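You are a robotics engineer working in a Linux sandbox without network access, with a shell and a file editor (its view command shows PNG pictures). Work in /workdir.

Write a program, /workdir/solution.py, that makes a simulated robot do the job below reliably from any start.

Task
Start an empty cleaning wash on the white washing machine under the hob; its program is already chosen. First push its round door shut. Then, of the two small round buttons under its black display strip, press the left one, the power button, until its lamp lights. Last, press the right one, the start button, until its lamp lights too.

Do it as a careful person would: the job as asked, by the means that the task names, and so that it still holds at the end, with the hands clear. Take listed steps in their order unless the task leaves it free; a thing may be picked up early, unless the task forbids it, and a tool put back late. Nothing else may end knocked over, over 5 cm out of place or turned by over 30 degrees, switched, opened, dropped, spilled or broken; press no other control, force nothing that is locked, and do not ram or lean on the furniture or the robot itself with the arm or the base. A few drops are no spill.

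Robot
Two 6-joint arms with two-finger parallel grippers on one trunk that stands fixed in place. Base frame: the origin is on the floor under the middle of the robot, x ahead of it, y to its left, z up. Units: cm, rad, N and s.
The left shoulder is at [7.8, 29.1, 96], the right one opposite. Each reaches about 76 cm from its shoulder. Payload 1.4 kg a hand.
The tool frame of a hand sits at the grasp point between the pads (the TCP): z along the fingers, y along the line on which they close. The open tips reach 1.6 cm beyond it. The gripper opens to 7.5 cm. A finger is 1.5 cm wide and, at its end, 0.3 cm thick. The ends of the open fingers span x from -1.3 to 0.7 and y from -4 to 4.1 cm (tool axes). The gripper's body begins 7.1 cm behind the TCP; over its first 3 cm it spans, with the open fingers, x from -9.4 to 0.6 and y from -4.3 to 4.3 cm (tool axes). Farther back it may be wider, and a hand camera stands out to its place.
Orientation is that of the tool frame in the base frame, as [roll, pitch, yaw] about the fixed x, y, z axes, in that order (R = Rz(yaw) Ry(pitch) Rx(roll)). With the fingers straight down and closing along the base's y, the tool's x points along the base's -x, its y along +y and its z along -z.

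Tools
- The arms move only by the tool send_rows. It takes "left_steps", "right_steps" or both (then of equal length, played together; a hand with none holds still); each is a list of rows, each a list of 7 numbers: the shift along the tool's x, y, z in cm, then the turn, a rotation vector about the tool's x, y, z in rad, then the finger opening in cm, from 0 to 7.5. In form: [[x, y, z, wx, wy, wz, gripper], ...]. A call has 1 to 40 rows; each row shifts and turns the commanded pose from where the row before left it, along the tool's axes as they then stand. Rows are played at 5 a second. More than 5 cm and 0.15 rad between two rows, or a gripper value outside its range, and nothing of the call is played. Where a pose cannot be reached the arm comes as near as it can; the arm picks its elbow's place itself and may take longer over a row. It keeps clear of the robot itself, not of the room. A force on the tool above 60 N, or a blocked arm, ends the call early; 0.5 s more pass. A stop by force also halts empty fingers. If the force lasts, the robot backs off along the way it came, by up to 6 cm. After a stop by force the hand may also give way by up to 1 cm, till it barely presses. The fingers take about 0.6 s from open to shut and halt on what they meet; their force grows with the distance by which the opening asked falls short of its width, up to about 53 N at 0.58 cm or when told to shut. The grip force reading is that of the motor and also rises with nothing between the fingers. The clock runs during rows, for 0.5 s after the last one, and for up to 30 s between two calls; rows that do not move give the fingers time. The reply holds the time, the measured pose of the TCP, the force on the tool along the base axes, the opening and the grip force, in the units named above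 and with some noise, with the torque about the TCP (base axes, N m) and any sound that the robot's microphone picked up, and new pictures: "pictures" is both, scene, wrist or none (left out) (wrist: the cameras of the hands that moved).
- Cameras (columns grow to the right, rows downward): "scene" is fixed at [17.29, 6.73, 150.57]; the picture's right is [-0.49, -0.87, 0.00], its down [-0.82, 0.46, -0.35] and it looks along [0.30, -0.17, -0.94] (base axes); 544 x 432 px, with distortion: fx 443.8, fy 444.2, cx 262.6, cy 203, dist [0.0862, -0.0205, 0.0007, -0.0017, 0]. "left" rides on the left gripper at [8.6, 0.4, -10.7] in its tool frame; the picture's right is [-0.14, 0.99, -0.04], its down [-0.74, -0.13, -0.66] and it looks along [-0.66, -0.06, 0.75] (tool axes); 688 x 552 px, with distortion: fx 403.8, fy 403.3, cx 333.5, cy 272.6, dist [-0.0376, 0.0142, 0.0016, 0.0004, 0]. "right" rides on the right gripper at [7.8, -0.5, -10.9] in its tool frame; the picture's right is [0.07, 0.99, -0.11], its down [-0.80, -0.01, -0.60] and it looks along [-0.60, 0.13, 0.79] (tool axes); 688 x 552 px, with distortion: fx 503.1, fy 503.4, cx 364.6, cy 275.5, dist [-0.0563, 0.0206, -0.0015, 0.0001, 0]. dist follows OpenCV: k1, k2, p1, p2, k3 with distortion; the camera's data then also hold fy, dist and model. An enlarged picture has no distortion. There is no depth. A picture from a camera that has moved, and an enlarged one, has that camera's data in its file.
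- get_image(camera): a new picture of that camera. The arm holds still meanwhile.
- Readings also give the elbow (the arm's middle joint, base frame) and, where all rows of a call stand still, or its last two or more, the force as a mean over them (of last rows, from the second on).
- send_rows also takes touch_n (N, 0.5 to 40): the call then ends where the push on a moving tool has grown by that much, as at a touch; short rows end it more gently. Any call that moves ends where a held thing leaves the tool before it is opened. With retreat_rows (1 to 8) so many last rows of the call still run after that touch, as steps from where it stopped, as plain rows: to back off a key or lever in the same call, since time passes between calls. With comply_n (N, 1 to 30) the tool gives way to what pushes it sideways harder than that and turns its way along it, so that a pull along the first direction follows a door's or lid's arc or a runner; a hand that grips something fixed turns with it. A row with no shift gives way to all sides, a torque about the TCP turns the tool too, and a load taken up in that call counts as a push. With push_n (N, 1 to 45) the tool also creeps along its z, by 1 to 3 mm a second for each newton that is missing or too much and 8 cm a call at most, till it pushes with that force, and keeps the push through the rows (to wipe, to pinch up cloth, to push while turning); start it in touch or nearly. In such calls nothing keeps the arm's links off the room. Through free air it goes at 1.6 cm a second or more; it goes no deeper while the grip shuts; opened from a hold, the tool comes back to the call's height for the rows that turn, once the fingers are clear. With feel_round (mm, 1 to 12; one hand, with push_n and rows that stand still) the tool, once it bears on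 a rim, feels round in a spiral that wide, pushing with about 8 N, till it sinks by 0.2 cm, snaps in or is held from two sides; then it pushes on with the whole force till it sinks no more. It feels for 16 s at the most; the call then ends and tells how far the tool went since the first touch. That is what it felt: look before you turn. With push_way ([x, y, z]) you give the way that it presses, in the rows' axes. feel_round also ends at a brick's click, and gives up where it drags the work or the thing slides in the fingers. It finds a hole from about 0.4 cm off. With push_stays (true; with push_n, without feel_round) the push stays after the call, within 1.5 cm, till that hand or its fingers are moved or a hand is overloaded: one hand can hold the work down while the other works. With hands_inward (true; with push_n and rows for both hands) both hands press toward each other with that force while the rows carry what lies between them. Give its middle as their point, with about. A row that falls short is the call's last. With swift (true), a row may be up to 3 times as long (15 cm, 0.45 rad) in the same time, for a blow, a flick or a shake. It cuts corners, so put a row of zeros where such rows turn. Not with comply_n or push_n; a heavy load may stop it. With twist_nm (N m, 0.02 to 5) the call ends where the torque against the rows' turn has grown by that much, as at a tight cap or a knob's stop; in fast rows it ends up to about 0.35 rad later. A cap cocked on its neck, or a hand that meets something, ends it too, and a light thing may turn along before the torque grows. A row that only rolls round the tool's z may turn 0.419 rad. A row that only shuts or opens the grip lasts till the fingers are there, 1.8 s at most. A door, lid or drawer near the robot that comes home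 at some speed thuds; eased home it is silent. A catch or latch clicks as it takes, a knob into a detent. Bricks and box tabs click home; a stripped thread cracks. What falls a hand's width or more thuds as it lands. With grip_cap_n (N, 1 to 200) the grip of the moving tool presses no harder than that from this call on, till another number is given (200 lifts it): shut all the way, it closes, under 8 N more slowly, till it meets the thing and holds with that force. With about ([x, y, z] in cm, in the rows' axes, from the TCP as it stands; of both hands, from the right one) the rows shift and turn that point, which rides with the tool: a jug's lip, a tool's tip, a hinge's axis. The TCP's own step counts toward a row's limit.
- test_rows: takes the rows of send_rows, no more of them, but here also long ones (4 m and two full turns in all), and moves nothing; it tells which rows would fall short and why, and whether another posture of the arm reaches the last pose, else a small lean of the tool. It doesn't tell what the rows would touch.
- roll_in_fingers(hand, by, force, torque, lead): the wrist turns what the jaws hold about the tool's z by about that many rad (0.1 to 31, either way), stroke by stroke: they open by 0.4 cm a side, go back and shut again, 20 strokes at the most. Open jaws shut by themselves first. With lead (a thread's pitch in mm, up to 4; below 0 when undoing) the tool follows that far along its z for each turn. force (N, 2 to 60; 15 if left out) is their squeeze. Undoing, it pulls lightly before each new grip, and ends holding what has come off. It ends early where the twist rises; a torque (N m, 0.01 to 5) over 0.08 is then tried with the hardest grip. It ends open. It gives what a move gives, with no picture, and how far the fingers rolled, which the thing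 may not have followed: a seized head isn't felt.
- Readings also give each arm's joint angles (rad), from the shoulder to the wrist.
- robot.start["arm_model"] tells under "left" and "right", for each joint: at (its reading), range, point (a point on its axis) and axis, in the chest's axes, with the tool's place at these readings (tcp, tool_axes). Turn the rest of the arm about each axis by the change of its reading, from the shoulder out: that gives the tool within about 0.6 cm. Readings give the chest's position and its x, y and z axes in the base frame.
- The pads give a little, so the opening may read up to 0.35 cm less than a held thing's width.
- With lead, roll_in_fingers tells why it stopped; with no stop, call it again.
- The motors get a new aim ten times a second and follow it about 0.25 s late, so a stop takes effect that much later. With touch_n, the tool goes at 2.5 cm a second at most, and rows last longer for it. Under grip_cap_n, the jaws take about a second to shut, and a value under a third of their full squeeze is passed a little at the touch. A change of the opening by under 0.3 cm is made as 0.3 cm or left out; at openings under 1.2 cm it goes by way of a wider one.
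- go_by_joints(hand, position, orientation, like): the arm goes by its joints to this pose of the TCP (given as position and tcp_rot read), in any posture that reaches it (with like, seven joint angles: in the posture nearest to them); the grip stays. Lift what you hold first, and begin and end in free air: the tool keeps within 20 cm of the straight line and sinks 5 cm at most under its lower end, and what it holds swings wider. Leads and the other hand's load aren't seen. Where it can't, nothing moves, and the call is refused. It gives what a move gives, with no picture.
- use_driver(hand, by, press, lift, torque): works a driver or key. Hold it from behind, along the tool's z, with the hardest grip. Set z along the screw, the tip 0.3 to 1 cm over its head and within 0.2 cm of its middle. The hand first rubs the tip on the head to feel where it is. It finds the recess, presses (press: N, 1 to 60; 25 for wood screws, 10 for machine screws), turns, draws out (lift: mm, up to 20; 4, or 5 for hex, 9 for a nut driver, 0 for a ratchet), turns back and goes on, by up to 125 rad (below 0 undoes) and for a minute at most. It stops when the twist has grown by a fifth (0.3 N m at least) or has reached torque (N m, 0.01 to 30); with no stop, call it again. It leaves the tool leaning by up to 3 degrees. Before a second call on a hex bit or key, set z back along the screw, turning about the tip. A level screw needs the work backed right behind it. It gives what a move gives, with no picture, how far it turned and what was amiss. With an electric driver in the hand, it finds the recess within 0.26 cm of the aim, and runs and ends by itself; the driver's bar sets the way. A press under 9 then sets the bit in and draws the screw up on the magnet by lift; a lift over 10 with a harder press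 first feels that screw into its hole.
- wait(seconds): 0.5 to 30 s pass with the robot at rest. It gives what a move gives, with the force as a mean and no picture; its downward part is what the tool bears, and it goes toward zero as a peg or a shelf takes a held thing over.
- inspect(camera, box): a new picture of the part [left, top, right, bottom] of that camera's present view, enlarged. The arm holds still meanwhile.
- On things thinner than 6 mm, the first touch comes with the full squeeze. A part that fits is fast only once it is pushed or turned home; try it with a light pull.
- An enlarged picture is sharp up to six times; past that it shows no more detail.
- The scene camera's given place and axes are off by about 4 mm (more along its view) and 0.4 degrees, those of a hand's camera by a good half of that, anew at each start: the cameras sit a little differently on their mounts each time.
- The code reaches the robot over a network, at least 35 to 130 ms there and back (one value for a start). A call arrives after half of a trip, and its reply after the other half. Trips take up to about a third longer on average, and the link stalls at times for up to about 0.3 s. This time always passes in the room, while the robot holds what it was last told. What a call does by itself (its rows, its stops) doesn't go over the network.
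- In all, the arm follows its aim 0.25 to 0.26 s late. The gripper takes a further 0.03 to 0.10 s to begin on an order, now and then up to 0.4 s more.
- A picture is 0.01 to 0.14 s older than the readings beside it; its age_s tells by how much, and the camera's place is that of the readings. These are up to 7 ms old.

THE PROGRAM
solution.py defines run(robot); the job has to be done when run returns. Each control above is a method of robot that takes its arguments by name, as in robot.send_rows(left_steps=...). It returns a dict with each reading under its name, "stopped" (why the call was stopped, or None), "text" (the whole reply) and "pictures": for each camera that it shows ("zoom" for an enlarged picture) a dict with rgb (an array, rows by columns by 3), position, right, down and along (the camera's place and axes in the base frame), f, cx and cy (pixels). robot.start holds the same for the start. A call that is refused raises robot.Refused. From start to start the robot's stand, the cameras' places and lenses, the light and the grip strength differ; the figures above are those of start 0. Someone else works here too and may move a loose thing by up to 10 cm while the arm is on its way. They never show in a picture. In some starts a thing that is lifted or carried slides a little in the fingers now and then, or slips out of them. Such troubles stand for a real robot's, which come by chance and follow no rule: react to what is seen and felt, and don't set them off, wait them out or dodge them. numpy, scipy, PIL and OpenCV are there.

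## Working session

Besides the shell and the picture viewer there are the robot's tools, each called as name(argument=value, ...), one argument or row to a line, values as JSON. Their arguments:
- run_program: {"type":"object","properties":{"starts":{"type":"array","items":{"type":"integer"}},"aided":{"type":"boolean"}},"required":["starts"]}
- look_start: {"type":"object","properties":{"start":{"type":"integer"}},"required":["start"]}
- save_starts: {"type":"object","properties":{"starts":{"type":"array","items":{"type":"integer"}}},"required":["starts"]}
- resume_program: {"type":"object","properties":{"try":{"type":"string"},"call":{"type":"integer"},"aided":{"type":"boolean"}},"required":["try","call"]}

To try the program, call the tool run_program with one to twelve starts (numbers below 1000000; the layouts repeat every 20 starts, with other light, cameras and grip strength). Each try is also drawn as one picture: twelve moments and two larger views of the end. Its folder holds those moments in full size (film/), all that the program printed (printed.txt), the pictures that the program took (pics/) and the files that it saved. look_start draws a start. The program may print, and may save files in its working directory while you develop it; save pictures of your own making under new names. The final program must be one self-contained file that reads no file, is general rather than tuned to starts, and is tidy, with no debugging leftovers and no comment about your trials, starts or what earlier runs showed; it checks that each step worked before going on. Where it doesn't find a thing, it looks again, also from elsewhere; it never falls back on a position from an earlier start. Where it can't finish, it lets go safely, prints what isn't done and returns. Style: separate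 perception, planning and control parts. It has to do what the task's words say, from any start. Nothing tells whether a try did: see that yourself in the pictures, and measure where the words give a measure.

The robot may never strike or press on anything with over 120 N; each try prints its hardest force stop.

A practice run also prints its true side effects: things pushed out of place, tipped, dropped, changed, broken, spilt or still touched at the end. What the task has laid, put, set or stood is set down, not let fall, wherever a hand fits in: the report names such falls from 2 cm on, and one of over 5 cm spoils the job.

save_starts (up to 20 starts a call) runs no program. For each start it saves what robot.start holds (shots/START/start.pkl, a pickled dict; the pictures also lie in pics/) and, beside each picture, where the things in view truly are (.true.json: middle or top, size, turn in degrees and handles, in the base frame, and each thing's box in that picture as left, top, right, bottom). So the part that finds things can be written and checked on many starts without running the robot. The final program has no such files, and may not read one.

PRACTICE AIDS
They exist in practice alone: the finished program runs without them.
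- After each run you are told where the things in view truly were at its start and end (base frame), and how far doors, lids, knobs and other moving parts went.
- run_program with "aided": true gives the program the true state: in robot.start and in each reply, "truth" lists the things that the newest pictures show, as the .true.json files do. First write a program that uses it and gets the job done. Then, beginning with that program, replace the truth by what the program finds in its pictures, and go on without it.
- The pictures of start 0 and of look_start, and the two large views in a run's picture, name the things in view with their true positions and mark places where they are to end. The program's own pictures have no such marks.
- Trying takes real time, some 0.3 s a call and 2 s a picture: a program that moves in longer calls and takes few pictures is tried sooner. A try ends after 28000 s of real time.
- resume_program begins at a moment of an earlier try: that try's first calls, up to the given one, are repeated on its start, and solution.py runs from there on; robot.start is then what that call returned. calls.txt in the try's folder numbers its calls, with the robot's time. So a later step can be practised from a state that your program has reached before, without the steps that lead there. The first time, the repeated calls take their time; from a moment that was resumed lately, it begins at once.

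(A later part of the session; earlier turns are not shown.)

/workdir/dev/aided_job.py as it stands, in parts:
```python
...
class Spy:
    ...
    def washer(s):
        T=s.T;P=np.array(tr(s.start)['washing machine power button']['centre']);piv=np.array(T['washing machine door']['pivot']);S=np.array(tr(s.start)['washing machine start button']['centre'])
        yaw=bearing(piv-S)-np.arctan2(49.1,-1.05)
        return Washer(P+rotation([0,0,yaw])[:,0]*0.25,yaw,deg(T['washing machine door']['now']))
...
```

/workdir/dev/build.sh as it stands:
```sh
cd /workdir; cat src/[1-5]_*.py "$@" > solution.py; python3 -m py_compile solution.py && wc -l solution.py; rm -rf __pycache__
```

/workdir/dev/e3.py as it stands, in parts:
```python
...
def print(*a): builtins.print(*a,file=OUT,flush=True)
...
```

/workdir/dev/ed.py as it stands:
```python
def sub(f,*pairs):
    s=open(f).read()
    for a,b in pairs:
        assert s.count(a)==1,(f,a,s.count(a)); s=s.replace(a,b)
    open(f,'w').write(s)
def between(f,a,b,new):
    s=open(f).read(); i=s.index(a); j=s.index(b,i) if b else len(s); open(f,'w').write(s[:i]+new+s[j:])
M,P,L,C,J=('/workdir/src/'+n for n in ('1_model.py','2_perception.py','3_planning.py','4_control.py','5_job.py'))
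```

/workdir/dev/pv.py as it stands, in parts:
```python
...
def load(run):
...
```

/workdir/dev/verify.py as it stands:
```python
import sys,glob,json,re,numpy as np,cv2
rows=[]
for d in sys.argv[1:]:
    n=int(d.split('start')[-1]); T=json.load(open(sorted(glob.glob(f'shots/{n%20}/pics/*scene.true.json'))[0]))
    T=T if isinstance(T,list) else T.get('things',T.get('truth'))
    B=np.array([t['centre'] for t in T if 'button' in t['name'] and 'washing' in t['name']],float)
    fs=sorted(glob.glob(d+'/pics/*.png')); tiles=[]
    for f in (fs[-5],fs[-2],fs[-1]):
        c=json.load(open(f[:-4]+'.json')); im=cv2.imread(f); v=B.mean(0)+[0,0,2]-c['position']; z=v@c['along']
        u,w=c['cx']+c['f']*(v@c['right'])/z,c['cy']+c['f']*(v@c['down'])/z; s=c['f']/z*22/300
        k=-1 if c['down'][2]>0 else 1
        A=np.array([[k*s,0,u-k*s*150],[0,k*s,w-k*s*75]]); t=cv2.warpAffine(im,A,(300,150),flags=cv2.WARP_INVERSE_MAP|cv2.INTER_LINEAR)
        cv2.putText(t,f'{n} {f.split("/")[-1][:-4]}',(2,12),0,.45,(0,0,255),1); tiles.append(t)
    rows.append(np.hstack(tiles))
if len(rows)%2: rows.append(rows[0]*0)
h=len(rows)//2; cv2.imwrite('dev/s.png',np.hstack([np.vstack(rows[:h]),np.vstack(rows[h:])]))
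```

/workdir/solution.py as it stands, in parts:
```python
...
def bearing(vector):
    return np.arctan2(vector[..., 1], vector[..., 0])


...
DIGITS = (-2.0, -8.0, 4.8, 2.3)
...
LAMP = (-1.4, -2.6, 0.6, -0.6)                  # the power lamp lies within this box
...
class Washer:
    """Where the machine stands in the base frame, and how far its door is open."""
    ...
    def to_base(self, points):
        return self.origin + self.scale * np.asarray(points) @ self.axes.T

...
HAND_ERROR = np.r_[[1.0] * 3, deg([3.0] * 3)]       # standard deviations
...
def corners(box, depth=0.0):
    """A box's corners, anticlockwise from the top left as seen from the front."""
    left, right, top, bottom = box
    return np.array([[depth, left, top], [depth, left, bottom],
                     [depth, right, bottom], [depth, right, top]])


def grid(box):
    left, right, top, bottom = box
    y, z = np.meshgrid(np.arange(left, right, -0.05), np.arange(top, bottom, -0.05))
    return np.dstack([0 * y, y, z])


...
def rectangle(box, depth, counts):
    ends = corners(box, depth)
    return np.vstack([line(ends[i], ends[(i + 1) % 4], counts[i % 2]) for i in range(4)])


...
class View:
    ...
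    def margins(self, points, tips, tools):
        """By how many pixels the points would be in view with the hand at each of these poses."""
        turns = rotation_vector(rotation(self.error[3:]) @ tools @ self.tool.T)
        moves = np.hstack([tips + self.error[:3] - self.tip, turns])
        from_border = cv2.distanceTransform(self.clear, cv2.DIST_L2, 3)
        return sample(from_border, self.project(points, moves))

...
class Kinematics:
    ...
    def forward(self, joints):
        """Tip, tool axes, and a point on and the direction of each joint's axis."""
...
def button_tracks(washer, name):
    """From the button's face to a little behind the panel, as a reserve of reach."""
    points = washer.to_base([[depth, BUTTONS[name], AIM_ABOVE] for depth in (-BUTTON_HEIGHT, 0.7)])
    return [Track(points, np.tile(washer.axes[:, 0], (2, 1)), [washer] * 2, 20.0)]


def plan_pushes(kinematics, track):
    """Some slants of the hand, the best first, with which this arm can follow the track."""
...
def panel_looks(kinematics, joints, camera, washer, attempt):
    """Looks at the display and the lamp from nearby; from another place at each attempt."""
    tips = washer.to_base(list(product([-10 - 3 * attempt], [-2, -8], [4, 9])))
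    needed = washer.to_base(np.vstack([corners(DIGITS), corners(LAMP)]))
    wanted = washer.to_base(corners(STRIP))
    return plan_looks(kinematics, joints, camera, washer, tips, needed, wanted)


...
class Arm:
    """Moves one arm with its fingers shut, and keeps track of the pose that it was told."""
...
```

run_program(
  starts=[210,211,212,213,214,215,216,217,218,219],
)

```text
start 210: the program ran to its end; ended at 161 s after 95 calls; force stops 0; side effects: none; picture: runs/023_start210/film.png
truly, at the start (base frame, cm): washing machine door middle [59.7, 2.4, 44.9], turned to 30.0 degrees (shut 0.0, open 130.0); washing machine power button middle [55.5, -18.4, 76.7], slid to -0.0 (shut 0.0, open 0.2); washing machine start button middle [47.9, -25.7, 76.7], slid to -0.0 (shut 0.0, open 0.2); quilted pot grip middle [58.7, -35.3, 93.6]; microwave door middle [42.6, -55.5, 106.2], turned to 0.0 degrees (shut 0.0, open 95.0); seaside fridge magnet middle [38.5, -44.8, 66.7], turned -136.0 degrees; washing machine program dial middle [66.1, -7.1, 78.3], turned to 90.0 degrees (shut 0.0, open 315.0)
truly, at the end (base frame, cm): washing machine door middle [66.1, -8.1, 44.9], turned to 0.0 degrees (shut 0.0, open 130.0); washing machine power button middle [55.5, -18.4, 76.7], slid to -0.0 (shut 0.0, open 0.2); washing machine start button middle [47.9, -25.7, 76.7], slid to -0.0 (shut 0.0, open 0.2); microwave door middle [42.6, -55.5, 106.2], turned to 0.0 degrees (shut 0.0, open 95.0); quilted pot grip middle [58.7, -35.3, 93.6]; gas hob front left knob middle [67.7, -31.1, 93.7], turned to 0.0 degrees (shut 0.0, open 160.0)
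truly, parts that move: washing machine door turns from 0 (shut) to 130 (open) degrees: 30 at the start, -0 to 30 on the way, 0 at the end; washing machine power button slides from 0 (shut) to 2 (open) mm: -0 at the start, -0 to 2 on the way, -0 at the end; washing machine start button slides from 0 (shut) to 2 (open) mm: -0 at the start, -0 to 2 on the way, -0 at the end; microwave door turns from 0 (shut) to 95 (open) degrees: 0 at the start, 0 to 0 on the way, 0 at the end; washing machine program dial turns from 0 (shut) to 315 (open) degrees: 90 at the start, 90 to 90 on the way, 90 at the end; microwave timer dial turns from 0 (shut) to 240 (open) degrees: 0 at the start, 0 to 0 on the way, 0 at the end; microwave power dial turns from 0 (shut) to 180 (open) degrees: 180 at the start, 180 to 180 on the way, 180 at the end; gas hob front left knob turns from 0 (shut) to 160 (open) degrees: 0 at the start, 0 to 0 on the way, 0 at the end
The door is shut, the power lamp is lit and the display is counting down.

start 211: the program ran to its end; ended at 154 s after 89 calls; force stops 0; side effects: none; picture: runs/023_start211/film.png
truly, at the start (base frame, cm): washing machine door middle [59.5, -1.9, 44.4], turned to 30.0 degrees (shut 0.0, open 130.0); washing machine power button middle [53.6, -22.3, 76.2], slid to -0.0 (shut 0.0, open 0.2); washing machine start button middle [45.5, -29.0, 76.2], slid to -0.0 (shut 0.0, open 0.2); quilted pot grip middle [55.5, -39.4, 93.1]; gas hob front left knob middle [64.7, -36.0, 93.2], turned to 0.0 degrees (shut 0.0, open 160.0); seaside fridge magnet middle [34.6, -47.3, 66.2], turned -141.0 degrees; washing machine program dial middle [65.1, -11.9, 77.8], turned to 90.0 degrees (shut 0.0, open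 315.0); small saucepan middle [76.2, -25.2, 101.6], turned 149.0 degrees
truly, at the end (base frame, cm): washing machine door middle [65.0, -13.0, 44.4], turned to 0.0 degrees (shut 0.0, open 130.0); washing machine power button middle [53.6, -22.3, 76.2], slid to -0.0 (shut 0.0, open 0.2); washing machine start button middle [45.5, -29.0, 76.2], slid to -0.0 (shut 0.0, open 0.2); quilted pot grip middle [55.5, -39.4, 93.1]; microwave door middle [37.8, -58.3, 105.7], turned to 0.0 degrees (shut 0.0, open 95.0); gas hob front left knob middle [64.7, -36.0, 93.2], turned to 0.0 degrees (shut 0.0, open 160.0)
truly, parts that move: washing machine door turns from 0 (shut) to 130 (open) degrees: 30 at the start, -0 to 30 on the way, 0 at the end; washing machine power button slides from 0 (shut) to 2 (open) mm: -0 at the start, -0 to 2 on the way, -0 at the end; washing machine start button slides from 0 (shut) to 2 (open) mm: -0 at the start, -0 to 2 on the way, -0 at the end; gas hob front left knob turns from 0 (shut) to 160 (open) degrees: 0 at the start, 0 to 0 on the way, 0 at the end; washing machine program dial turns from 0 (shut) to 315 (open) degrees: 90 at the start, 90 to 90 on the way, 90 at the end; microwave door turns from 0 (shut) to 95 (open) degrees: 0 at the start, 0 to 0 on the way, 0 at the end; washing machine soap drawer slides from 0 (shut) to 200 (open) mm: 0 at the start, 0 to 0 on the way, 0 at the end; washing machine drum turns from 0 (shut) to 120 (open) degrees: 0 at the start, 0 to 0 on the way, 0 at the end
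The door is shut, the power lamp is lit and the display is counting down.

start 212: the program ran to its end; ended at 170 s after 107 calls; force stops 0; side effects: none; picture: runs/023_start212/film.png
truly, at the start (base frame, cm): washing machine door middle [57.2, 6.3, 44.4], turned to 30.0 degrees (shut 0.0, open 130.0); washing machine power button middle [55.6, -14.9, 76.2], slid to -0.0 (shut 0.0, open 0.2); washing machine start button middle [49.1, -23.1, 76.2], slid to -0.0 (shut 0.0, open 0.2); microwave door middle [47.6, -53.4, 105.7], turned to 0.0 degrees (shut 0.0, open 95.0); gas hob front left knob middle [69.4, -25.9, 93.2], turned to 0.0 degrees (shut 0.0, open 160.0); seaside fridge magnet middle [42.2, -43.2, 66.2], turned -129.0 degrees; washing machine program dial middle [64.7, -2.3, 77.8], turned to 90.0 degrees (shut 0.0, open 315.0)
truly, at the end (base frame, cm): washing machine door middle [64.9, -3.3, 44.4], turned to 0.0 degrees (shut 0.0, open 130.0); washing machine power button middle [55.6, -14.9, 76.2], slid to -0.0 (shut 0.0, open 0.2); washing machine start button middle [49.1, -23.1, 76.2], slid to -0.0 (shut 0.0, open 0.2); microwave door middle [47.6, -53.4, 105.7], turned to 0.0 degrees (shut 0.0, open 95.0); quilted pot grip middle [61.0, -31.2, 93.1]; gas hob front left knob middle [69.4, -25.9, 93.2], turned to 0.0 degrees (shut 0.0, open 160.0); microwave power dial middle [33.0, -69.0, 110.9], turned to 180.0 degrees (shut 0.0, open 180.0); microwave timer dial middle [33.0, -69.0, 100.9], turned to 0.0 degrees (shut 0.0, open 240.0)
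truly, parts that move: washing machine door turns from 0 (shut) to 130 (open) degrees: 30 at the start, 0 to 30 on the way, 0 at the end; washing machine power button slides from 0 (shut) to 2 (open) mm: -0 at the start, -0 to 2 on the way, -0 at the end; washing machine start button slides from 0 (shut) to 2 (open) mm: -0 at the start, -0 to 2 on the way, -0 at the end; microwave door turns from 0 (shut) to 95 (open) degrees: 0 at the start, 0 to 0 on the way, 0 at the end; gas hob front left knob turns from 0 (shut) to 160 (open) degrees: 0 at the start, 0 to 0 on the way, 0 at the end; washing machine program dial turns from 0 (shut) to 315 (open) degrees: 90 at the start, 90 to 90 on the way, 90 at the end; microwave power dial turns from 0 (shut) to 180 (open) degrees: 180 at the start, 180 to 180 on the way, 180 at the end; microwave timer dial turns from 0 (shut) to 240 (open) degrees: 0 at the start, 0 to 0 on the way, 0 at the end
The door is shut, the power lamp is lit and the display is counting down.

start 213: the program ran to its end; ended at 174 s after 102 calls; force stops 0; side effects: none; picture: runs/023_start213/film.png
truly, at the start (base frame, cm): washing machine door middle [56.2, 10.6, 43.7], turned to 30.0 degrees (shut 0.0, open 130.0); washing machine power button middle [53.4, -10.5, 75.6], slid to -0.0 (shut 0.0, open 0.2); washing machine start button middle [46.3, -18.3, 75.6], slid to -0.0 (shut 0.0, open 0.2); quilted pot grip middle [57.8, -27.1, 92.4]; microwave door middle [43.1, -48.5, 105.0], turned to 0.0 degrees (shut 0.0, open 95.0); gas hob front left knob middle [66.5, -22.3, 92.5], turned to 0.0 degrees (shut 0.0, open 160.0); seaside fridge magnet middle [38.3, -38.0, 65.5], turned -132.0 degrees; washing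 machine program dial middle [63.2, 1.5, 77.2], turned to 90.0 degrees (shut 0.0, open 315.0)
truly, at the end (base frame, cm): washing machine door middle [63.3, 0.5, 43.7], turned to 0.0 degrees (shut 0.0, open 130.0); washing machine power button middle [53.4, -10.5, 75.6], slid to -0.0 (shut 0.0, open 0.2); washing machine start button middle [46.3, -18.3, 75.6], slid to -0.0 (shut 0.0, open 0.2); microwave door middle [43.1, -48.5, 105.0], turned to 0.0 degrees (shut 0.0, open 95.0); quilted pot grip middle [57.8, -27.1, 92.4]; gas hob front left knob middle [66.5, -22.3, 92.5], turned to 0.0 degrees (shut 0.0, open 160.0); seaside fridge magnet middle [38.3, -38.0, 65.5], turned -132.0 degrees
truly, parts that move: washing machine door turns from 0 (shut) to 130 (open) degrees: 30 at the start, -0 to 30 on the way, 0 at the end; washing machine power button slides from 0 (shut) to 2 (open) mm: -0 at the start, -0 to 2 on the way, -0 at the end; washing machine start button slides from 0 (shut) to 2 (open) mm: -0 at the start, -0 to 2 on the way, -0 at the end; microwave door turns from 0 (shut) to 95 (open) degrees: 0 at the start, 0 to 0 on the way, 0 at the end; gas hob front left knob turns from 0 (shut) to 160 (open) degrees: 0 at the start, 0 to 0 on the way, 0 at the end; washing machine program dial turns from 0 (shut) to 315 (open) degrees: 90 at the start, 90 to 90 on the way, 90 at the end; microwave power dial turns from 0 (shut) to 180 (open) degrees: 180 at the start, 180 to 180 on the way, 180 at the end; microwave timer dial turns from 0 (shut) to 240 (open) degrees: 0 at the start, 0 to 0 on the way, 0 at the end
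The door is shut, the power lamp is lit and the display is counting down.

start 214: the program ran to its end; ended at 163 s after 100 calls; force stops 0; side effects: none; picture: runs/023_start214/film.png
truly, at the start (base frame, cm): washing machine door middle [54.4, 0.2, 44.7], turned to 30.0 degrees (shut 0.0, open 130.0); washing machine power button middle [48.4, -20.2, 76.6], slid to -0.0 (shut 0.0, open 0.2); washing machine start button middle [40.2, -26.8, 76.6], slid to -0.0 (shut 0.0, open 0.2); quilted pot grip middle [50.2, -37.3, 93.4]; seaside fridge magnet middle [29.3, -45.1, 66.5], turned -141.0 degrees; gas hob front left knob middle [59.5, -33.9, 93.5], turned to 0.0 degrees (shut 0.0, open 160.0); washing machine program dial middle [59.9, -9.8, 78.2], turned to 90.0 degrees (shut 0.0, open 315.0)
truly, at the end (base frame, cm): washing machine door middle [59.8, -10.9, 44.7], turned to 0.0 degrees (shut 0.0, open 130.0); washing machine power button middle [48.4, -20.2, 76.6], slid to -0.0 (shut 0.0, open 0.2); washing machine start button middle [40.2, -26.8, 76.6], slid to -0.0 (shut 0.0, open 0.2); quilted pot grip middle [50.2, -37.3, 93.4]; microwave door middle [32.4, -56.2, 106.0], turned to 0.0 degrees (shut 0.0, open 95.0); gas hob front left knob middle [59.5, -33.9, 93.5], turned to 0.0 degrees (shut 0.0, open 160.0); gas hob back left knob middle [67.0, -43.2, 93.5], turned to 0.0 degrees (shut 0.0, open 160.0); seaside fridge magnet middle [29.3, -45.1, 66.5], turned -141.0 degrees; washing machine program dial middle [59.9, -9.8, 78.2], turned to 90.0 degrees (shut 0.0, open 315.0)
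truly, parts that move: washing machine door turns from 0 (shut) to 130 (open) degrees: 30 at the start, -0 to 30 on the way, 0 at the end; washing machine power button slides from 0 (shut) to 2 (open) mm: -0 at the start, -0 to 2 on the way, -0 at the end; washing machine start button slides from 0 (shut) to 2 (open) mm: -0 at the start, -0 to 2 on the way, -0 at the end; gas hob front left knob turns from 0 (shut) to 160 (open) degrees: 0 at the start, 0 to 0 on the way, 0 at the end; washing machine program dial turns from 0 (shut) to 315 (open) degrees: 90 at the start, 90 to 90 on the way, 90 at the end; microwave door turns from 0 (shut) to 95 (open) degrees: 0 at the start, 0 to 0 on the way, 0 at the end; gas hob back left knob turns from 0 (shut) to 160 (open) degrees: 0 at the start, 0 to 0 on the way, 0 at the end; washing machine soap drawer slides from 0 (shut) to 200 (open) mm: 0 at the start, 0 to 0 on the way, 0 at the end
The door is shut, the power lamp is lit and the display is counting down.

start 215: the program ran to its end; ended at 168 s after 106 calls; force stops 0; side effects: none; picture: runs/023_start215/film.png
truly, at the start (base frame, cm): washing machine door middle [54.0, 1.0, 43.6], turned to 30.0 degrees (shut 0.0, open 130.0); washing machine power button middle [48.9, -19.7, 75.4], slid to -0.0 (shut 0.0, open 0.2); washing machine start button middle [41.0, -26.6, 75.4], slid to -0.0 (shut 0.0, open 0.2); quilted pot grip middle [51.4, -36.7, 92.3]; microwave door middle [34.5, -56.3, 104.9], turned to 0.0 degrees (shut 0.0, open 95.0); seaside fridge magnet middle [30.9, -45.3, 65.4], turned -138.0 degrees; washing machine program dial middle [59.9, -8.8, 77.0], turned to 90.0 degrees (shut 0.0, open 315.0)
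truly, at the end (base frame, cm): washing machine door middle [59.9, -9.8, 43.6], turned to 0.0 degrees (shut 0.0, open 130.0); washing machine power button middle [48.9, -19.7, 75.4], slid to -0.0 (shut 0.0, open 0.2); washing machine start button middle [41.0, -26.6, 75.4], slid to -0.0 (shut 0.0, open 0.2); quilted pot grip middle [51.4, -36.7, 92.3]; microwave door middle [34.5, -56.3, 104.9], turned to 0.0 degrees (shut 0.0, open 95.0); gas hob front left knob middle [60.5, -32.9, 92.4], turned to 0.0 degrees (shut 0.0, open 160.0); microwave power dial middle [17.4, -69.2, 110.1], turned to 180.0 degrees (shut 0.0, open 180.0); microwave timer dial middle [17.4, -69.2, 100.1], turned to 0.0 degrees (shut 0.0, open 240.0); gas hob back left knob middle [68.5, -41.8, 92.4], turned to 0.0 degrees (shut 0.0, open 160.0)
truly, parts that move: washing machine door turns from 0 (shut) to 130 (open) degrees: 30 at the start, -0 to 30 on the way, 0 at the end; washing machine power button slides from 0 (shut) to 2 (open) mm: -0 at the start, -0 to 2 on the way, -0 at the end; washing machine start button slides from 0 (shut) to 2 (open) mm: -0 at the start, -0 to 2 on the way, -0 at the end; microwave door turns from 0 (shut) to 95 (open) degrees: 0 at the start, 0 to 0 on the way, 0 at the end; washing machine program dial turns from 0 (shut) to 315 (open) degrees: 90 at the start, 90 to 90 on the way, 90 at the end; gas hob front left knob turns from 0 (shut) to 160 (open) degrees: 0 at the start, 0 to 0 on the way, 0 at the end; gas hob back left knob turns from 0 (shut) to 160 (open) degrees: 0 at the start, 0 to 0 on the way, 0 at the end; washing machine soap drawer slides from 0 (shut) to 200 (open) mm: 0 at the start, 0 to 0 on the way, 0 at the end
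The door is shut, the power lamp is lit and the display is counting down.

start 216: the program ran to its end; ended at 175 s after 108 calls; force stops 0; side effects: none; picture: runs/023_start216/film.png
truly, at the start (base frame, cm): washing machine door middle [58.1, 5.2, 44.3], turned to 30.0 degrees (shut 0.0, open 130.0); washing machine power button middle [56.1, -16.0, 76.2], slid to -0.0 (shut 0.0, open 0.2); washing machine start button middle [49.3, -24.0, 76.2], slid to -0.0 (shut 0.0, open 0.2); quilted pot grip middle [61.1, -32.4, 93.0]; seaside fridge magnet middle [42.0, -44.0, 66.1], turned -130.0 degrees; microwave door middle [47.2, -54.3, 105.6], turned to 0.0 degrees (shut 0.0, open 95.0); gas hob front left knob middle [69.6, -27.3, 93.1], turned to 0.0 degrees (shut 0.0, open 160.0); microwave timer dial middle [32.3, -69.6, 100.8], turned to 0.0 degrees (shut 0.0, open 240.0); washing machine program dial middle [65.4, -3.6, 77.8], turned to 90.0 degrees (shut 0.0, open 315.0); gas hob back left knob middle [78.8, -35.0, 93.1], turned to 0.0 degrees (shut 0.0, open 160.0); purple fridge magnet middle [35.6, -51.7, 52.1], turned -130.0 degrees
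truly, at the end (base frame, cm): washing machine door middle [65.5, -4.6, 44.3], turned to 0.0 degrees (shut 0.0, open 130.0); washing machine power button middle [56.1, -16.0, 76.2], slid to -0.0 (shut 0.0, open 0.2); washing machine start button middle [49.3, -24.0, 76.2], slid to -0.0 (shut 0.0, open 0.2); microwave door middle [47.2, -54.3, 105.6], turned to 0.0 degrees (shut 0.0, open 95.0); quilted pot grip middle [61.1, -32.4, 93.0]; gas hob front left knob middle [69.6, -27.3, 93.1], turned to 0.0 degrees (shut 0.0, open 160.0); microwave timer dial middle [32.3, -69.6, 100.8], turned to 0.0 degrees (shut 0.0, open 240.0)
truly, parts that move: washing machine door turns from 0 (shut) to 130 (open) degrees: 30 at the start, -0 to 30 on the way, 0 at the end; washing machine power button slides from 0 (shut) to 2 (open) mm: -0 at the start, -0 to 2 on the way, -0 at the end; washing machine start button slides from 0 (shut) to 2 (open) mm: -0 at the start, -0 to 2 on the way, -0 at the end; microwave door turns from 0 (shut) to 95 (open) degrees: 0 at the start, 0 to 0 on the way, 0 at the end; gas hob front left knob turns from 0 (shut) to 160 (open) degrees: 0 at the start, 0 to 0 on the way, 0 at the end; microwave timer dial turns from 0 (shut) to 240 (open) degrees: 0 at the start, 0 to 0 on the way, 0 at the end; washing machine program dial turns from 0 (shut) to 315 (open) degrees: 90 at the start, 90 to 90 on the way, 90 at the end; gas hob back left knob turns from 0 (shut) to 160 (open) degrees: 0 at the start, 0 to 0 on the way, 0 at the end
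The door is shut, the power lamp is lit and the display is counting down.

start 217: the program ran to its end; ended at 213 s after 122 calls; force stops 0; side effects: none; picture: runs/023_start217/film.png
truly, at the start (base frame, cm): washing machine door middle [58.5, 10.0, 43.4], turned to 30.0 degrees (shut 0.0, open 130.0); washing machine power button middle [55.5, -11.0, 75.3], slid to -0.0 (shut 0.0, open 0.2); washing machine start button middle [48.3, -18.8, 75.3], slid to -0.0 (shut 0.0, open 0.2); microwave door middle [44.8, -48.9, 104.8], turned to 0.0 degrees (shut 0.0, open 95.0); seaside fridge magnet middle [40.1, -38.4, 65.2], turned -133.0 degrees; washing machine program dial middle [65.4, 0.9, 76.9], turned to 90.0 degrees (shut 0.0, open 315.0)
truly, at the end (base frame, cm): washing machine door middle [65.5, -0.2, 43.4], turned to 0.0 degrees (shut 0.0, open 130.0); washing machine power button middle [55.5, -11.0, 75.3], slid to -0.0 (shut 0.0, open 0.2); washing machine start button middle [48.3, -18.8, 75.3], slid to -0.0 (shut 0.0, open 0.2); microwave door middle [44.8, -48.9, 104.8], turned to 0.0 degrees (shut 0.0, open 95.0); quilted pot grip middle [59.7, -27.7, 92.2]; gas hob front left knob middle [68.4, -23.0, 92.3], turned to 0.0 degrees (shut 0.0, open 160.0); seaside fridge magnet middle [40.1, -38.4, 65.2], turned -133.0 degrees
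truly, parts that move: washing machine door turns from 0 (shut) to 130 (open) degrees: 30 at the start, 0 to 30 on the way, 0 at the end; washing machine power button slides from 0 (shut) to 2 (open) mm: -0 at the start, -0 to 2 on the way, -0 at the end; washing machine start button slides from 0 (shut) to 2 (open) mm: -0 at the start, -0 to 2 on the way, -0 at the end; microwave door turns from 0 (shut) to 95 (open) degrees: 0 at the start, 0 to 0 on the way, 0 at the end; washing machine program dial turns from 0 (shut) to 315 (open) degrees: 90 at the start, 90 to 90 on the way, 90 at the end; microwave power dial turns from 0 (shut) to 180 (open) degrees: 180 at the start, 180 to 180 on the way, 180 at the end; microwave timer dial turns from 0 (shut) to 240 (open) degrees: 0 at the start, 0 to 0 on the way, 0 at the end; gas hob front left knob turns from 0 (shut) to 160 (open) degrees: 0 at the start, 0 to 0 on the way, 0 at the end
The door is shut, the power lamp is lit and the display is counting down.

start 218: the program ran to its end; ended at 171 s after 103 calls; force stops 0; side effects: none; picture: runs/023_start218/film.png
truly, at the start (base frame, cm): washing machine door middle [52.5, -2.0, 44.1], turned to 30.0 degrees (shut 0.0, open 130.0); washing machine power button middle [46.2, -22.3, 75.9], slid to -0.0 (shut 0.0, open 0.2); washing machine start button middle [37.9, -28.8, 75.9], slid to -0.0 (shut 0.0, open 0.2); quilted pot grip middle [47.8, -39.4, 92.8]; seaside fridge magnet middle [26.7, -46.9, 65.9], turned -142.0 degrees; microwave door middle [29.7, -58.0, 105.4], turned to 0.0 degrees (shut 0.0, open 95.0); washing machine program dial middle [57.8, -12.1, 77.5], turned to 90.0 degrees (shut 0.0, open 315.0)
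truly, at the end (base frame, cm): washing machine door middle [57.8, -13.1, 44.1], turned to 0.0 degrees (shut 0.0, open 130.0); washing machine power button middle [46.2, -22.3, 75.9], slid to -0.0 (shut 0.0, open 0.2); washing machine start button middle [37.9, -28.8, 75.9], slid to -0.0 (shut 0.0, open 0.2); quilted pot grip middle [47.8, -39.4, 92.8]; microwave door middle [29.7, -58.0, 105.4], turned to 0.0 degrees (shut 0.0, open 95.0); gas hob front left knob middle [57.1, -36.1, 92.9], turned to 0.0 degrees (shut 0.0, open 160.0); gas hob back left knob middle [64.5, -45.6, 92.9], turned to 0.0 degrees (shut 0.0, open 160.0); washing machine program dial middle [57.8, -12.1, 77.5], turned to 90.0 degrees (shut 0.0, open 315.0); small saucepan middle [68.7, -25.5, 101.3], turned 148.0 degrees; seaside fridge magnet middle [26.7, -46.9, 65.9], turned -142.0 degrees
truly, parts that move: washing machine door turns from 0 (shut) to 130 (open) degrees: 30 at the start, 0 to 30 on the way, 0 at the end; washing machine power button slides from 0 (shut) to 2 (open) mm: -0 at the start, -0 to 2 on the way, -0 at the end; washing machine start button slides from 0 (shut) to 2 (open) mm: -0 at the start, -0 to 1.8 on the way, -0 at the end; microwave door turns from 0 (shut) to 95 (open) degrees: 0 at the start, 0 to 0 on the way, 0 at the end; washing machine program dial turns from 0 (shut) to 315 (open) degrees: 90 at the start, 90 to 90 on the way, 90 at the end; gas hob front left knob turns from 0 (shut) to 160 (open) degrees: 0 at the start, 0 to 0 on the way, 0 at the end; gas hob back left knob turns from 0 (shut) to 160 (open) degrees: 0 at the start, 0 to 0 on the way, 0 at the end; washing machine soap drawer slides from 0 (shut) to 200 (open) mm: 0 at the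 start, 0 to 0 on the way, 0 at the end
The door is shut, the power lamp is lit and the display is counting down.

start 219: the program ran to its end; ended at 169 s after 103 calls; force stops 0; side effects: none; picture: runs/023_start219/film.png
truly, at the start (base frame, cm): washing machine door middle [54.6, 1.9, 44.4], turned to 30.0 degrees (shut 0.0, open 130.0); washing machine power button middle [49.8, -18.8, 76.2], slid to -0.0 (shut 0.0, open 0.2); washing machine start button middle [42.0, -25.9, 76.2], slid to -0.0 (shut 0.0, open 0.2); quilted pot grip middle [52.6, -35.7, 93.1]; microwave door middle [36.0, -55.6, 105.7], turned to 0.0 degrees (shut 0.0, open 95.0); gas hob front left knob middle [61.7, -31.8, 93.2], turned to 0.0 degrees (shut 0.0, open 160.0); seaside fridge magnet middle [32.2, -44.7, 66.2], turned -138.0 degrees; gas hob back left knob middle [69.8, -40.6, 93.2], turned to 0.0 degrees (shut 0.0, open 160.0); washing machine program dial middle [60.7, -7.7, 77.8], turned to 90.0 degrees (shut 0.0, open 315.0); small saucepan middle [72.5, -20.4, 101.6], turned 152.0 degrees; grey worktop board middle [40.3, -75.1, 91.8], turned -48.0 degrees
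truly, at the end (base frame, cm): washing machine door middle [60.7, -8.8, 44.4], turned to 0.0 degrees (shut 0.0, open 130.0); washing machine power button middle [49.8, -18.8, 76.2], slid to -0.0 (shut 0.0, open 0.2); washing machine start button middle [42.0, -25.9, 76.2], slid to -0.0 (shut 0.0, open 0.2); quilted pot grip middle [52.6, -35.7, 93.1]; microwave door middle [36.0, -55.6, 105.7], turned to 0.0 degrees (shut 0.0, open 95.0); gas hob front left knob middle [61.7, -31.8, 93.2], turned to 0.0 degrees (shut 0.0, open 160.0); seaside fridge magnet middle [32.2, -44.7, 66.2], turned -138.0 degrees
truly, parts that move: washing machine door turns from 0 (shut) to 130 (open) degrees: 30 at the start, 0 to 30 on the way, 0 at the end; washing machine power button slides from 0 (shut) to 2 (open) mm: -0 at the start, -0 to 2 on the way, -0 at the end; washing machine start button slides from 0 (shut) to 2 (open) mm: -0 at the start, -0 to 2 on the way, -0 at the end; microwave door turns from 0 (shut) to 95 (open) degrees: 0 at the start, 0 to 0 on the way, 0 at the end; gas hob front left knob turns from 0 (shut) to 160 (open) degrees: 0 at the start, 0 to 0 on the way, 0 at the end; gas hob back left knob turns from 0 (shut) to 160 (open) degrees: 0 at the start, 0 to 0 on the way, 0 at the end; washing machine program dial turns from 0 (shut) to 315 (open) degrees: 90 at the start, 90 to 90 on the way, 90 at the end; microwave power dial turns from 0 (shut) to 180 (open) degrees: 180 at the start, 180 to 180 on the way, 180 at the end
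The door is shut, the power lamp is lit and the display is counting down.
```

```bash
cd /workdir && python3 dev/verify.py runs/023_* && cp dev/s.png dev/v023.png
```

```text
(no output)
```

View /workdir/dev/v023.png

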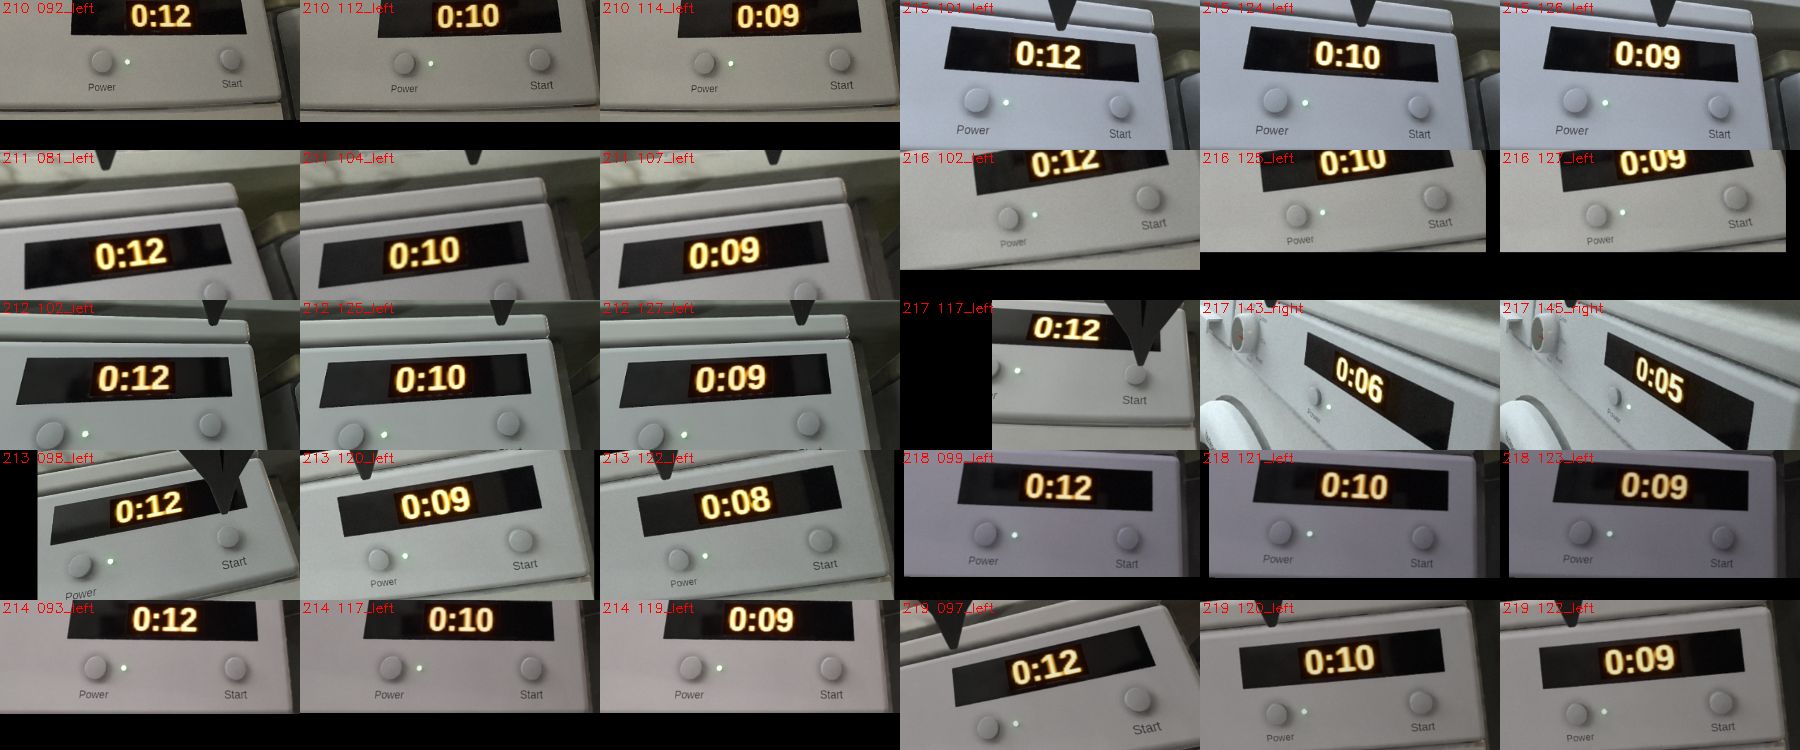

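```bash
cd /workdir && ls runs/023_start217/pics/*.png | xargs -n1 basename | tr '\n' ' '; echo; tail -62 runs/023_start217/calls.txt | cut -c1-110
```

```text
000_left.png 000_right.png 000_scene.png 006_left.png 009_left.png 013_right.png 020_left.png 027_left.png 030_right.png 037_right.png 068_right.png 071_left.png 078_left.png 081_left.png 098_left.png 101_left.png 107_right.png 113_left.png 117_left.png 134_left.png 137_left.png 143_right.png 145_right.png 
61 116.2 s send_rows
62 116.3 s get_image
63 118.5 s send_rows
64 119.9 s send_rows
65 120.0 s get_image
66 121.6 s send_rows
67 122.6 s send_rows
68 123.7 s send_rows
69 124.7 s send_rows
70 125.7 s send_rows
71 126.7 s send_rows
72 127.8 s send_rows
73 128.8 s send_rows
74 129.8 s send_rows
75 130.9 s wait
76 133.4 s send_rows
77 133.6 s test_rows
78 137.6 s send_rows
79 137.7 s get_image
80 138.3 s test_rows
81 142.1 s send_rows
82 142.3 s get_image
83 142.8 s test_rows
84 148.0 s send_rows
85 148.2 s test_rows
86 152.6 s send_rows
87 152.8 s get_image
88 154.7 s test_rows
89 158.9 s send_rows
90 159.0 s test_rows
91 165.1 s send_rows
92 165.2 s get_image
93 167.4 s send_rows
94 168.8 s send_rows
95 168.9 s get_image
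96 170.5 s send_rows
97 171.6 s send_rows
98 172.6 s send_rows
99 173.6 s send_rows
100 174.7 s send_rows
101 175.7 s send_rows
102 176.7 s send_rows
103 177.8 s send_rows
104 178.9 s send_rows
105 179.9 s send_rows
106 181.0 s wait
107 183.6 s send_rows
108 183.9 s test_rows
109 187.9 s send_rows
110 188.0 s get_image
111 188.7 s test_rows
112 192.5 s send_rows
113 192.6 s get_image
114 193.2 s test_rows
115 198.4 s send_rows
116 198.6 s test_rows
117 203.0 s send_rows
118 203.2 s get_image
119 208.2 s wait
120 208.3 s get_image
121 208.5 s test_rows
122 212.7 s send_rows
```

```bash
cd /workdir && python3 - <<'E'
import cv2,numpy as np
d='runs/023_start217/pics/'
I=[cv2.imread(d+n+'.png') for n in ('098_left','101_left','134_left')]+[cv2.imread('runs/023_start211/pics/107_left.png')]
cv2.imwrite('dev/a217.png',cv2.resize(np.vstack([np.hstack(I[:2]),np.hstack(I[2:])]),None,fx=.75,fy=.75,interpolation=cv2.INTER_AREA))
E
```

```text
(no output)
```

View /workdir/dev/a217.png

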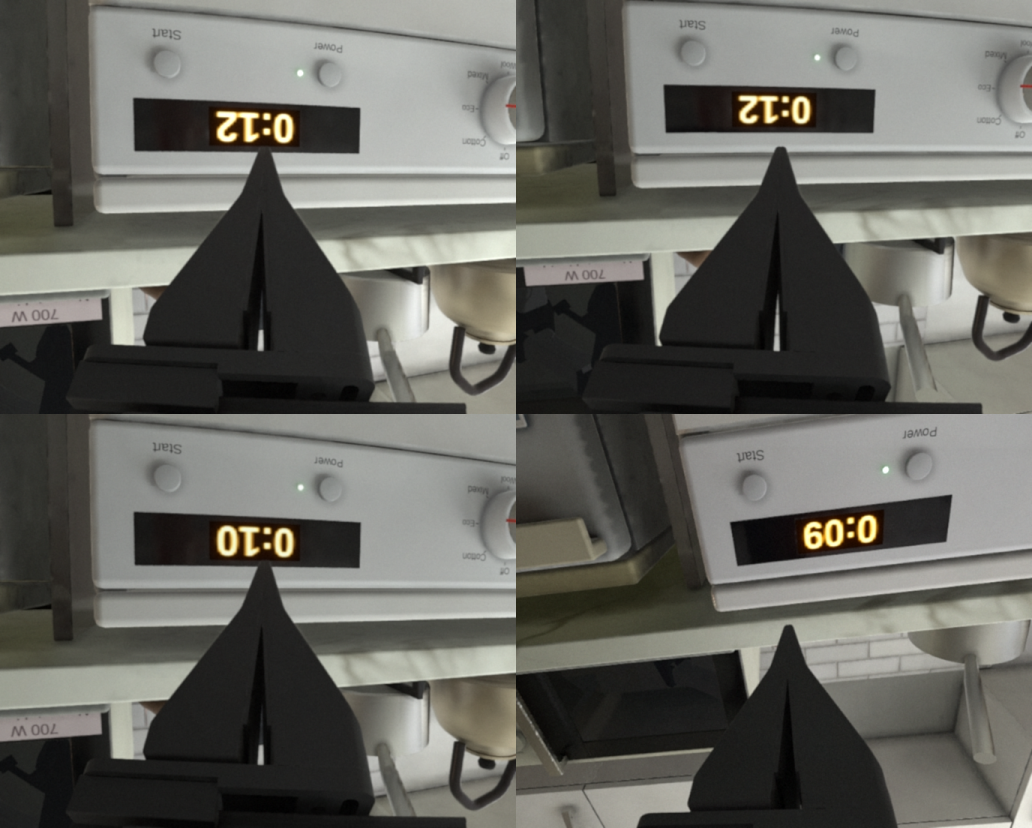

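```bash
cd /workdir && cat > dev/plans4.py <<'E'
import pickle,json,glob,numpy as np
exec(''.join(open(f).read() for f in sorted(glob.glob('src/[1-5]_*.py'))))
rng=np.random.default_rng(0); res={'left':[],'right':[]}
for n in range(40):
    s=pickle.load(open(f'shots/{n}/start.pkl','rb')); T={t['name']:t for t in json.load(open(f'shots/{n%20}/pics/000_scene.true.json'))['things']}
    b=T['washing machine power button']; W=Washer(np.array(b['centre'])+0.2*np.array(b['axis']),bearing(np.array(b['axis'])),0.)
    class R: start=s
    for side in res:
        a=Arm(R,side); a.camera.error=rng.standard_normal(6)*HAND_ERROR*.8; q=plan_pushes(a.kinematics,button_tracks(W,'start')[0])[0].postures[0]
        P=panel_looks(a.kinematics,q,a.camera,W,0); tip,tool=a.kinematics.forward(np.array(P[:1]))[:2]
        res[side].append(int(a.camera.margins(W.to_base(np.vstack([grid(x).reshape(-1,3) for x in (DIGITS,LAMP)])),tip,tool).min()))
for k,v in res.items(): print(k,sorted(v))
E
python3 dev/plans4.py; python3 - <<'E'
import sys; sys.path.insert(0,'dev')
from ed import *
sub(L,('''    needed = washer.to_base(np.vstack([corners(DIGITS), corners(LAMP)]))
''','''    needed = washer.to_base(np.vstack([rectangle(DIGITS, 0.0, (5, 12))[:, 0], corners(LAMP)]))
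'''))
E
python3 dev/plans4.py; sh dev/build.sh; awk 'length>100' solution.py; cp solution.py dev/v3.py
```

```text
left [21, 24, 27, 28, 28, 29, 29, 32, 36, 38, 39, 40, 40, 41, 41, 41, 42, 42, 42, 42, 42, 42, 42, 42, 43, 43, 43, 44, 45, 46, 46, 47, 48, 48, 49, 51, 51, 52, 59, 59]
right [16, 17, 19, 24, 25, 26, 27, 29, 29, 29, 29, 32, 32, 34, 41, 41, 41, 43, 43, 43, 44, 45, 46, 47, 48, 49, 49, 51, 51, 52, 54, 55, 55, 55, 61, 62, 62, 69, 72, 77]
left [34, 36, 37, 37, 37, 37, 37, 39, 40, 41, 41, 41, 41, 41, 41, 41, 41, 42, 42, 42, 42, 43, 43, 44, 45, 45, 45, 45, 47, 47, 48, 49, 49, 49, 49, 51, 51, 58, 67, 71]
right [34, 35, 35, 35, 37, 39, 40, 40, 40, 41, 42, 42, 43, 43, 43, 44, 44, 45, 45, 46, 46, 46, 46, 46, 47, 48, 49, 50, 52, 52, 54, 56, 57, 60, 64, 64, 66, 67, 75, 81]
1092 solution.py
```

run_program(
  starts=[217],
)

```text
start 217: the program ran to its end; ended at 178 s after 103 calls; force stops 0; side effects: none; picture: runs/024_start217/film.png
truly, at the start (base frame, cm): washing machine door middle [58.5, 10.0, 43.4], turned to 30.0 degrees (shut 0.0, open 130.0); washing machine power button middle [55.5, -11.0, 75.3], slid to -0.0 (shut 0.0, open 0.2); washing machine start button middle [48.3, -18.8, 75.3], slid to -0.0 (shut 0.0, open 0.2); microwave door middle [44.8, -48.9, 104.8], turned to 0.0 degrees (shut 0.0, open 95.0); seaside fridge magnet middle [40.1, -38.4, 65.2], turned -133.0 degrees; washing machine program dial middle [65.4, 0.9, 76.9], turned to 90.0 degrees (shut 0.0, open 315.0)
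truly, at the end (base frame, cm): washing machine door middle [65.5, -0.2, 43.4], turned to 0.0 degrees (shut 0.0, open 130.0); washing machine power button middle [55.5, -11.0, 75.3], slid to -0.0 (shut 0.0, open 0.2); washing machine start button middle [48.3, -18.8, 75.3], slid to -0.0 (shut 0.0, open 0.2); microwave door middle [44.8, -48.9, 104.8], turned to 0.0 degrees (shut 0.0, open 95.0); quilted pot grip middle [59.7, -27.7, 92.2]; microwave power dial middle [29.2, -63.5, 109.9], turned to 180.0 degrees (shut 0.0, open 180.0); microwave timer dial middle [29.2, -63.5, 99.9], turned to 0.0 degrees (shut 0.0, open 240.0); gas hob front left knob middle [68.4, -23.0, 92.3], turned to 0.0 degrees (shut 0.0, open 160.0); seaside fridge magnet middle [40.1, -38.4, 65.2], turned -133.0 degrees
truly, parts that move: washing machine door turns from 0 (shut) to 130 (open) degrees: 30 at the start, 0 to 30 on the way, 0 at the end; washing machine power button slides from 0 (shut) to 2 (open) mm: -0 at the start, -0 to 2 on the way, -0 at the end; washing machine start button slides from 0 (shut) to 2 (open) mm: -0 at the start, -0 to 2 on the way, -0 at the end; microwave door turns from 0 (shut) to 95 (open) degrees: 0 at the start, 0 to 0 on the way, 0 at the end; washing machine program dial turns from 0 (shut) to 315 (open) degrees: 90 at the start, 90 to 90 on the way, 90 at the end; microwave power dial turns from 0 (shut) to 180 (open) degrees: 180 at the start, 180 to 180 on the way, 180 at the end; microwave timer dial turns from 0 (shut) to 240 (open) degrees: 0 at the start, 0 to 0 on the way, 0 at the end; gas hob front left knob turns from 0 (shut) to 160 (open) degrees: 0 at the start, 0 to 0 on the way, 0 at the end
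The door is shut, the power lamp is lit and the display is counting down.
```

```bash
cd /workdir && ls runs/024_start217/pics/*.png | xargs -n1 basename | tr '\n' ' '
```

```text
000_left.png 000_right.png 000_scene.png 006_left.png 009_left.png 013_right.png 020_left.png 027_left.png 030_right.png 037_right.png 068_right.png 071_left.png 078_left.png 081_left.png 098_left.png 101_left.png 105_left.png 121_left.png 123_left.png 
```

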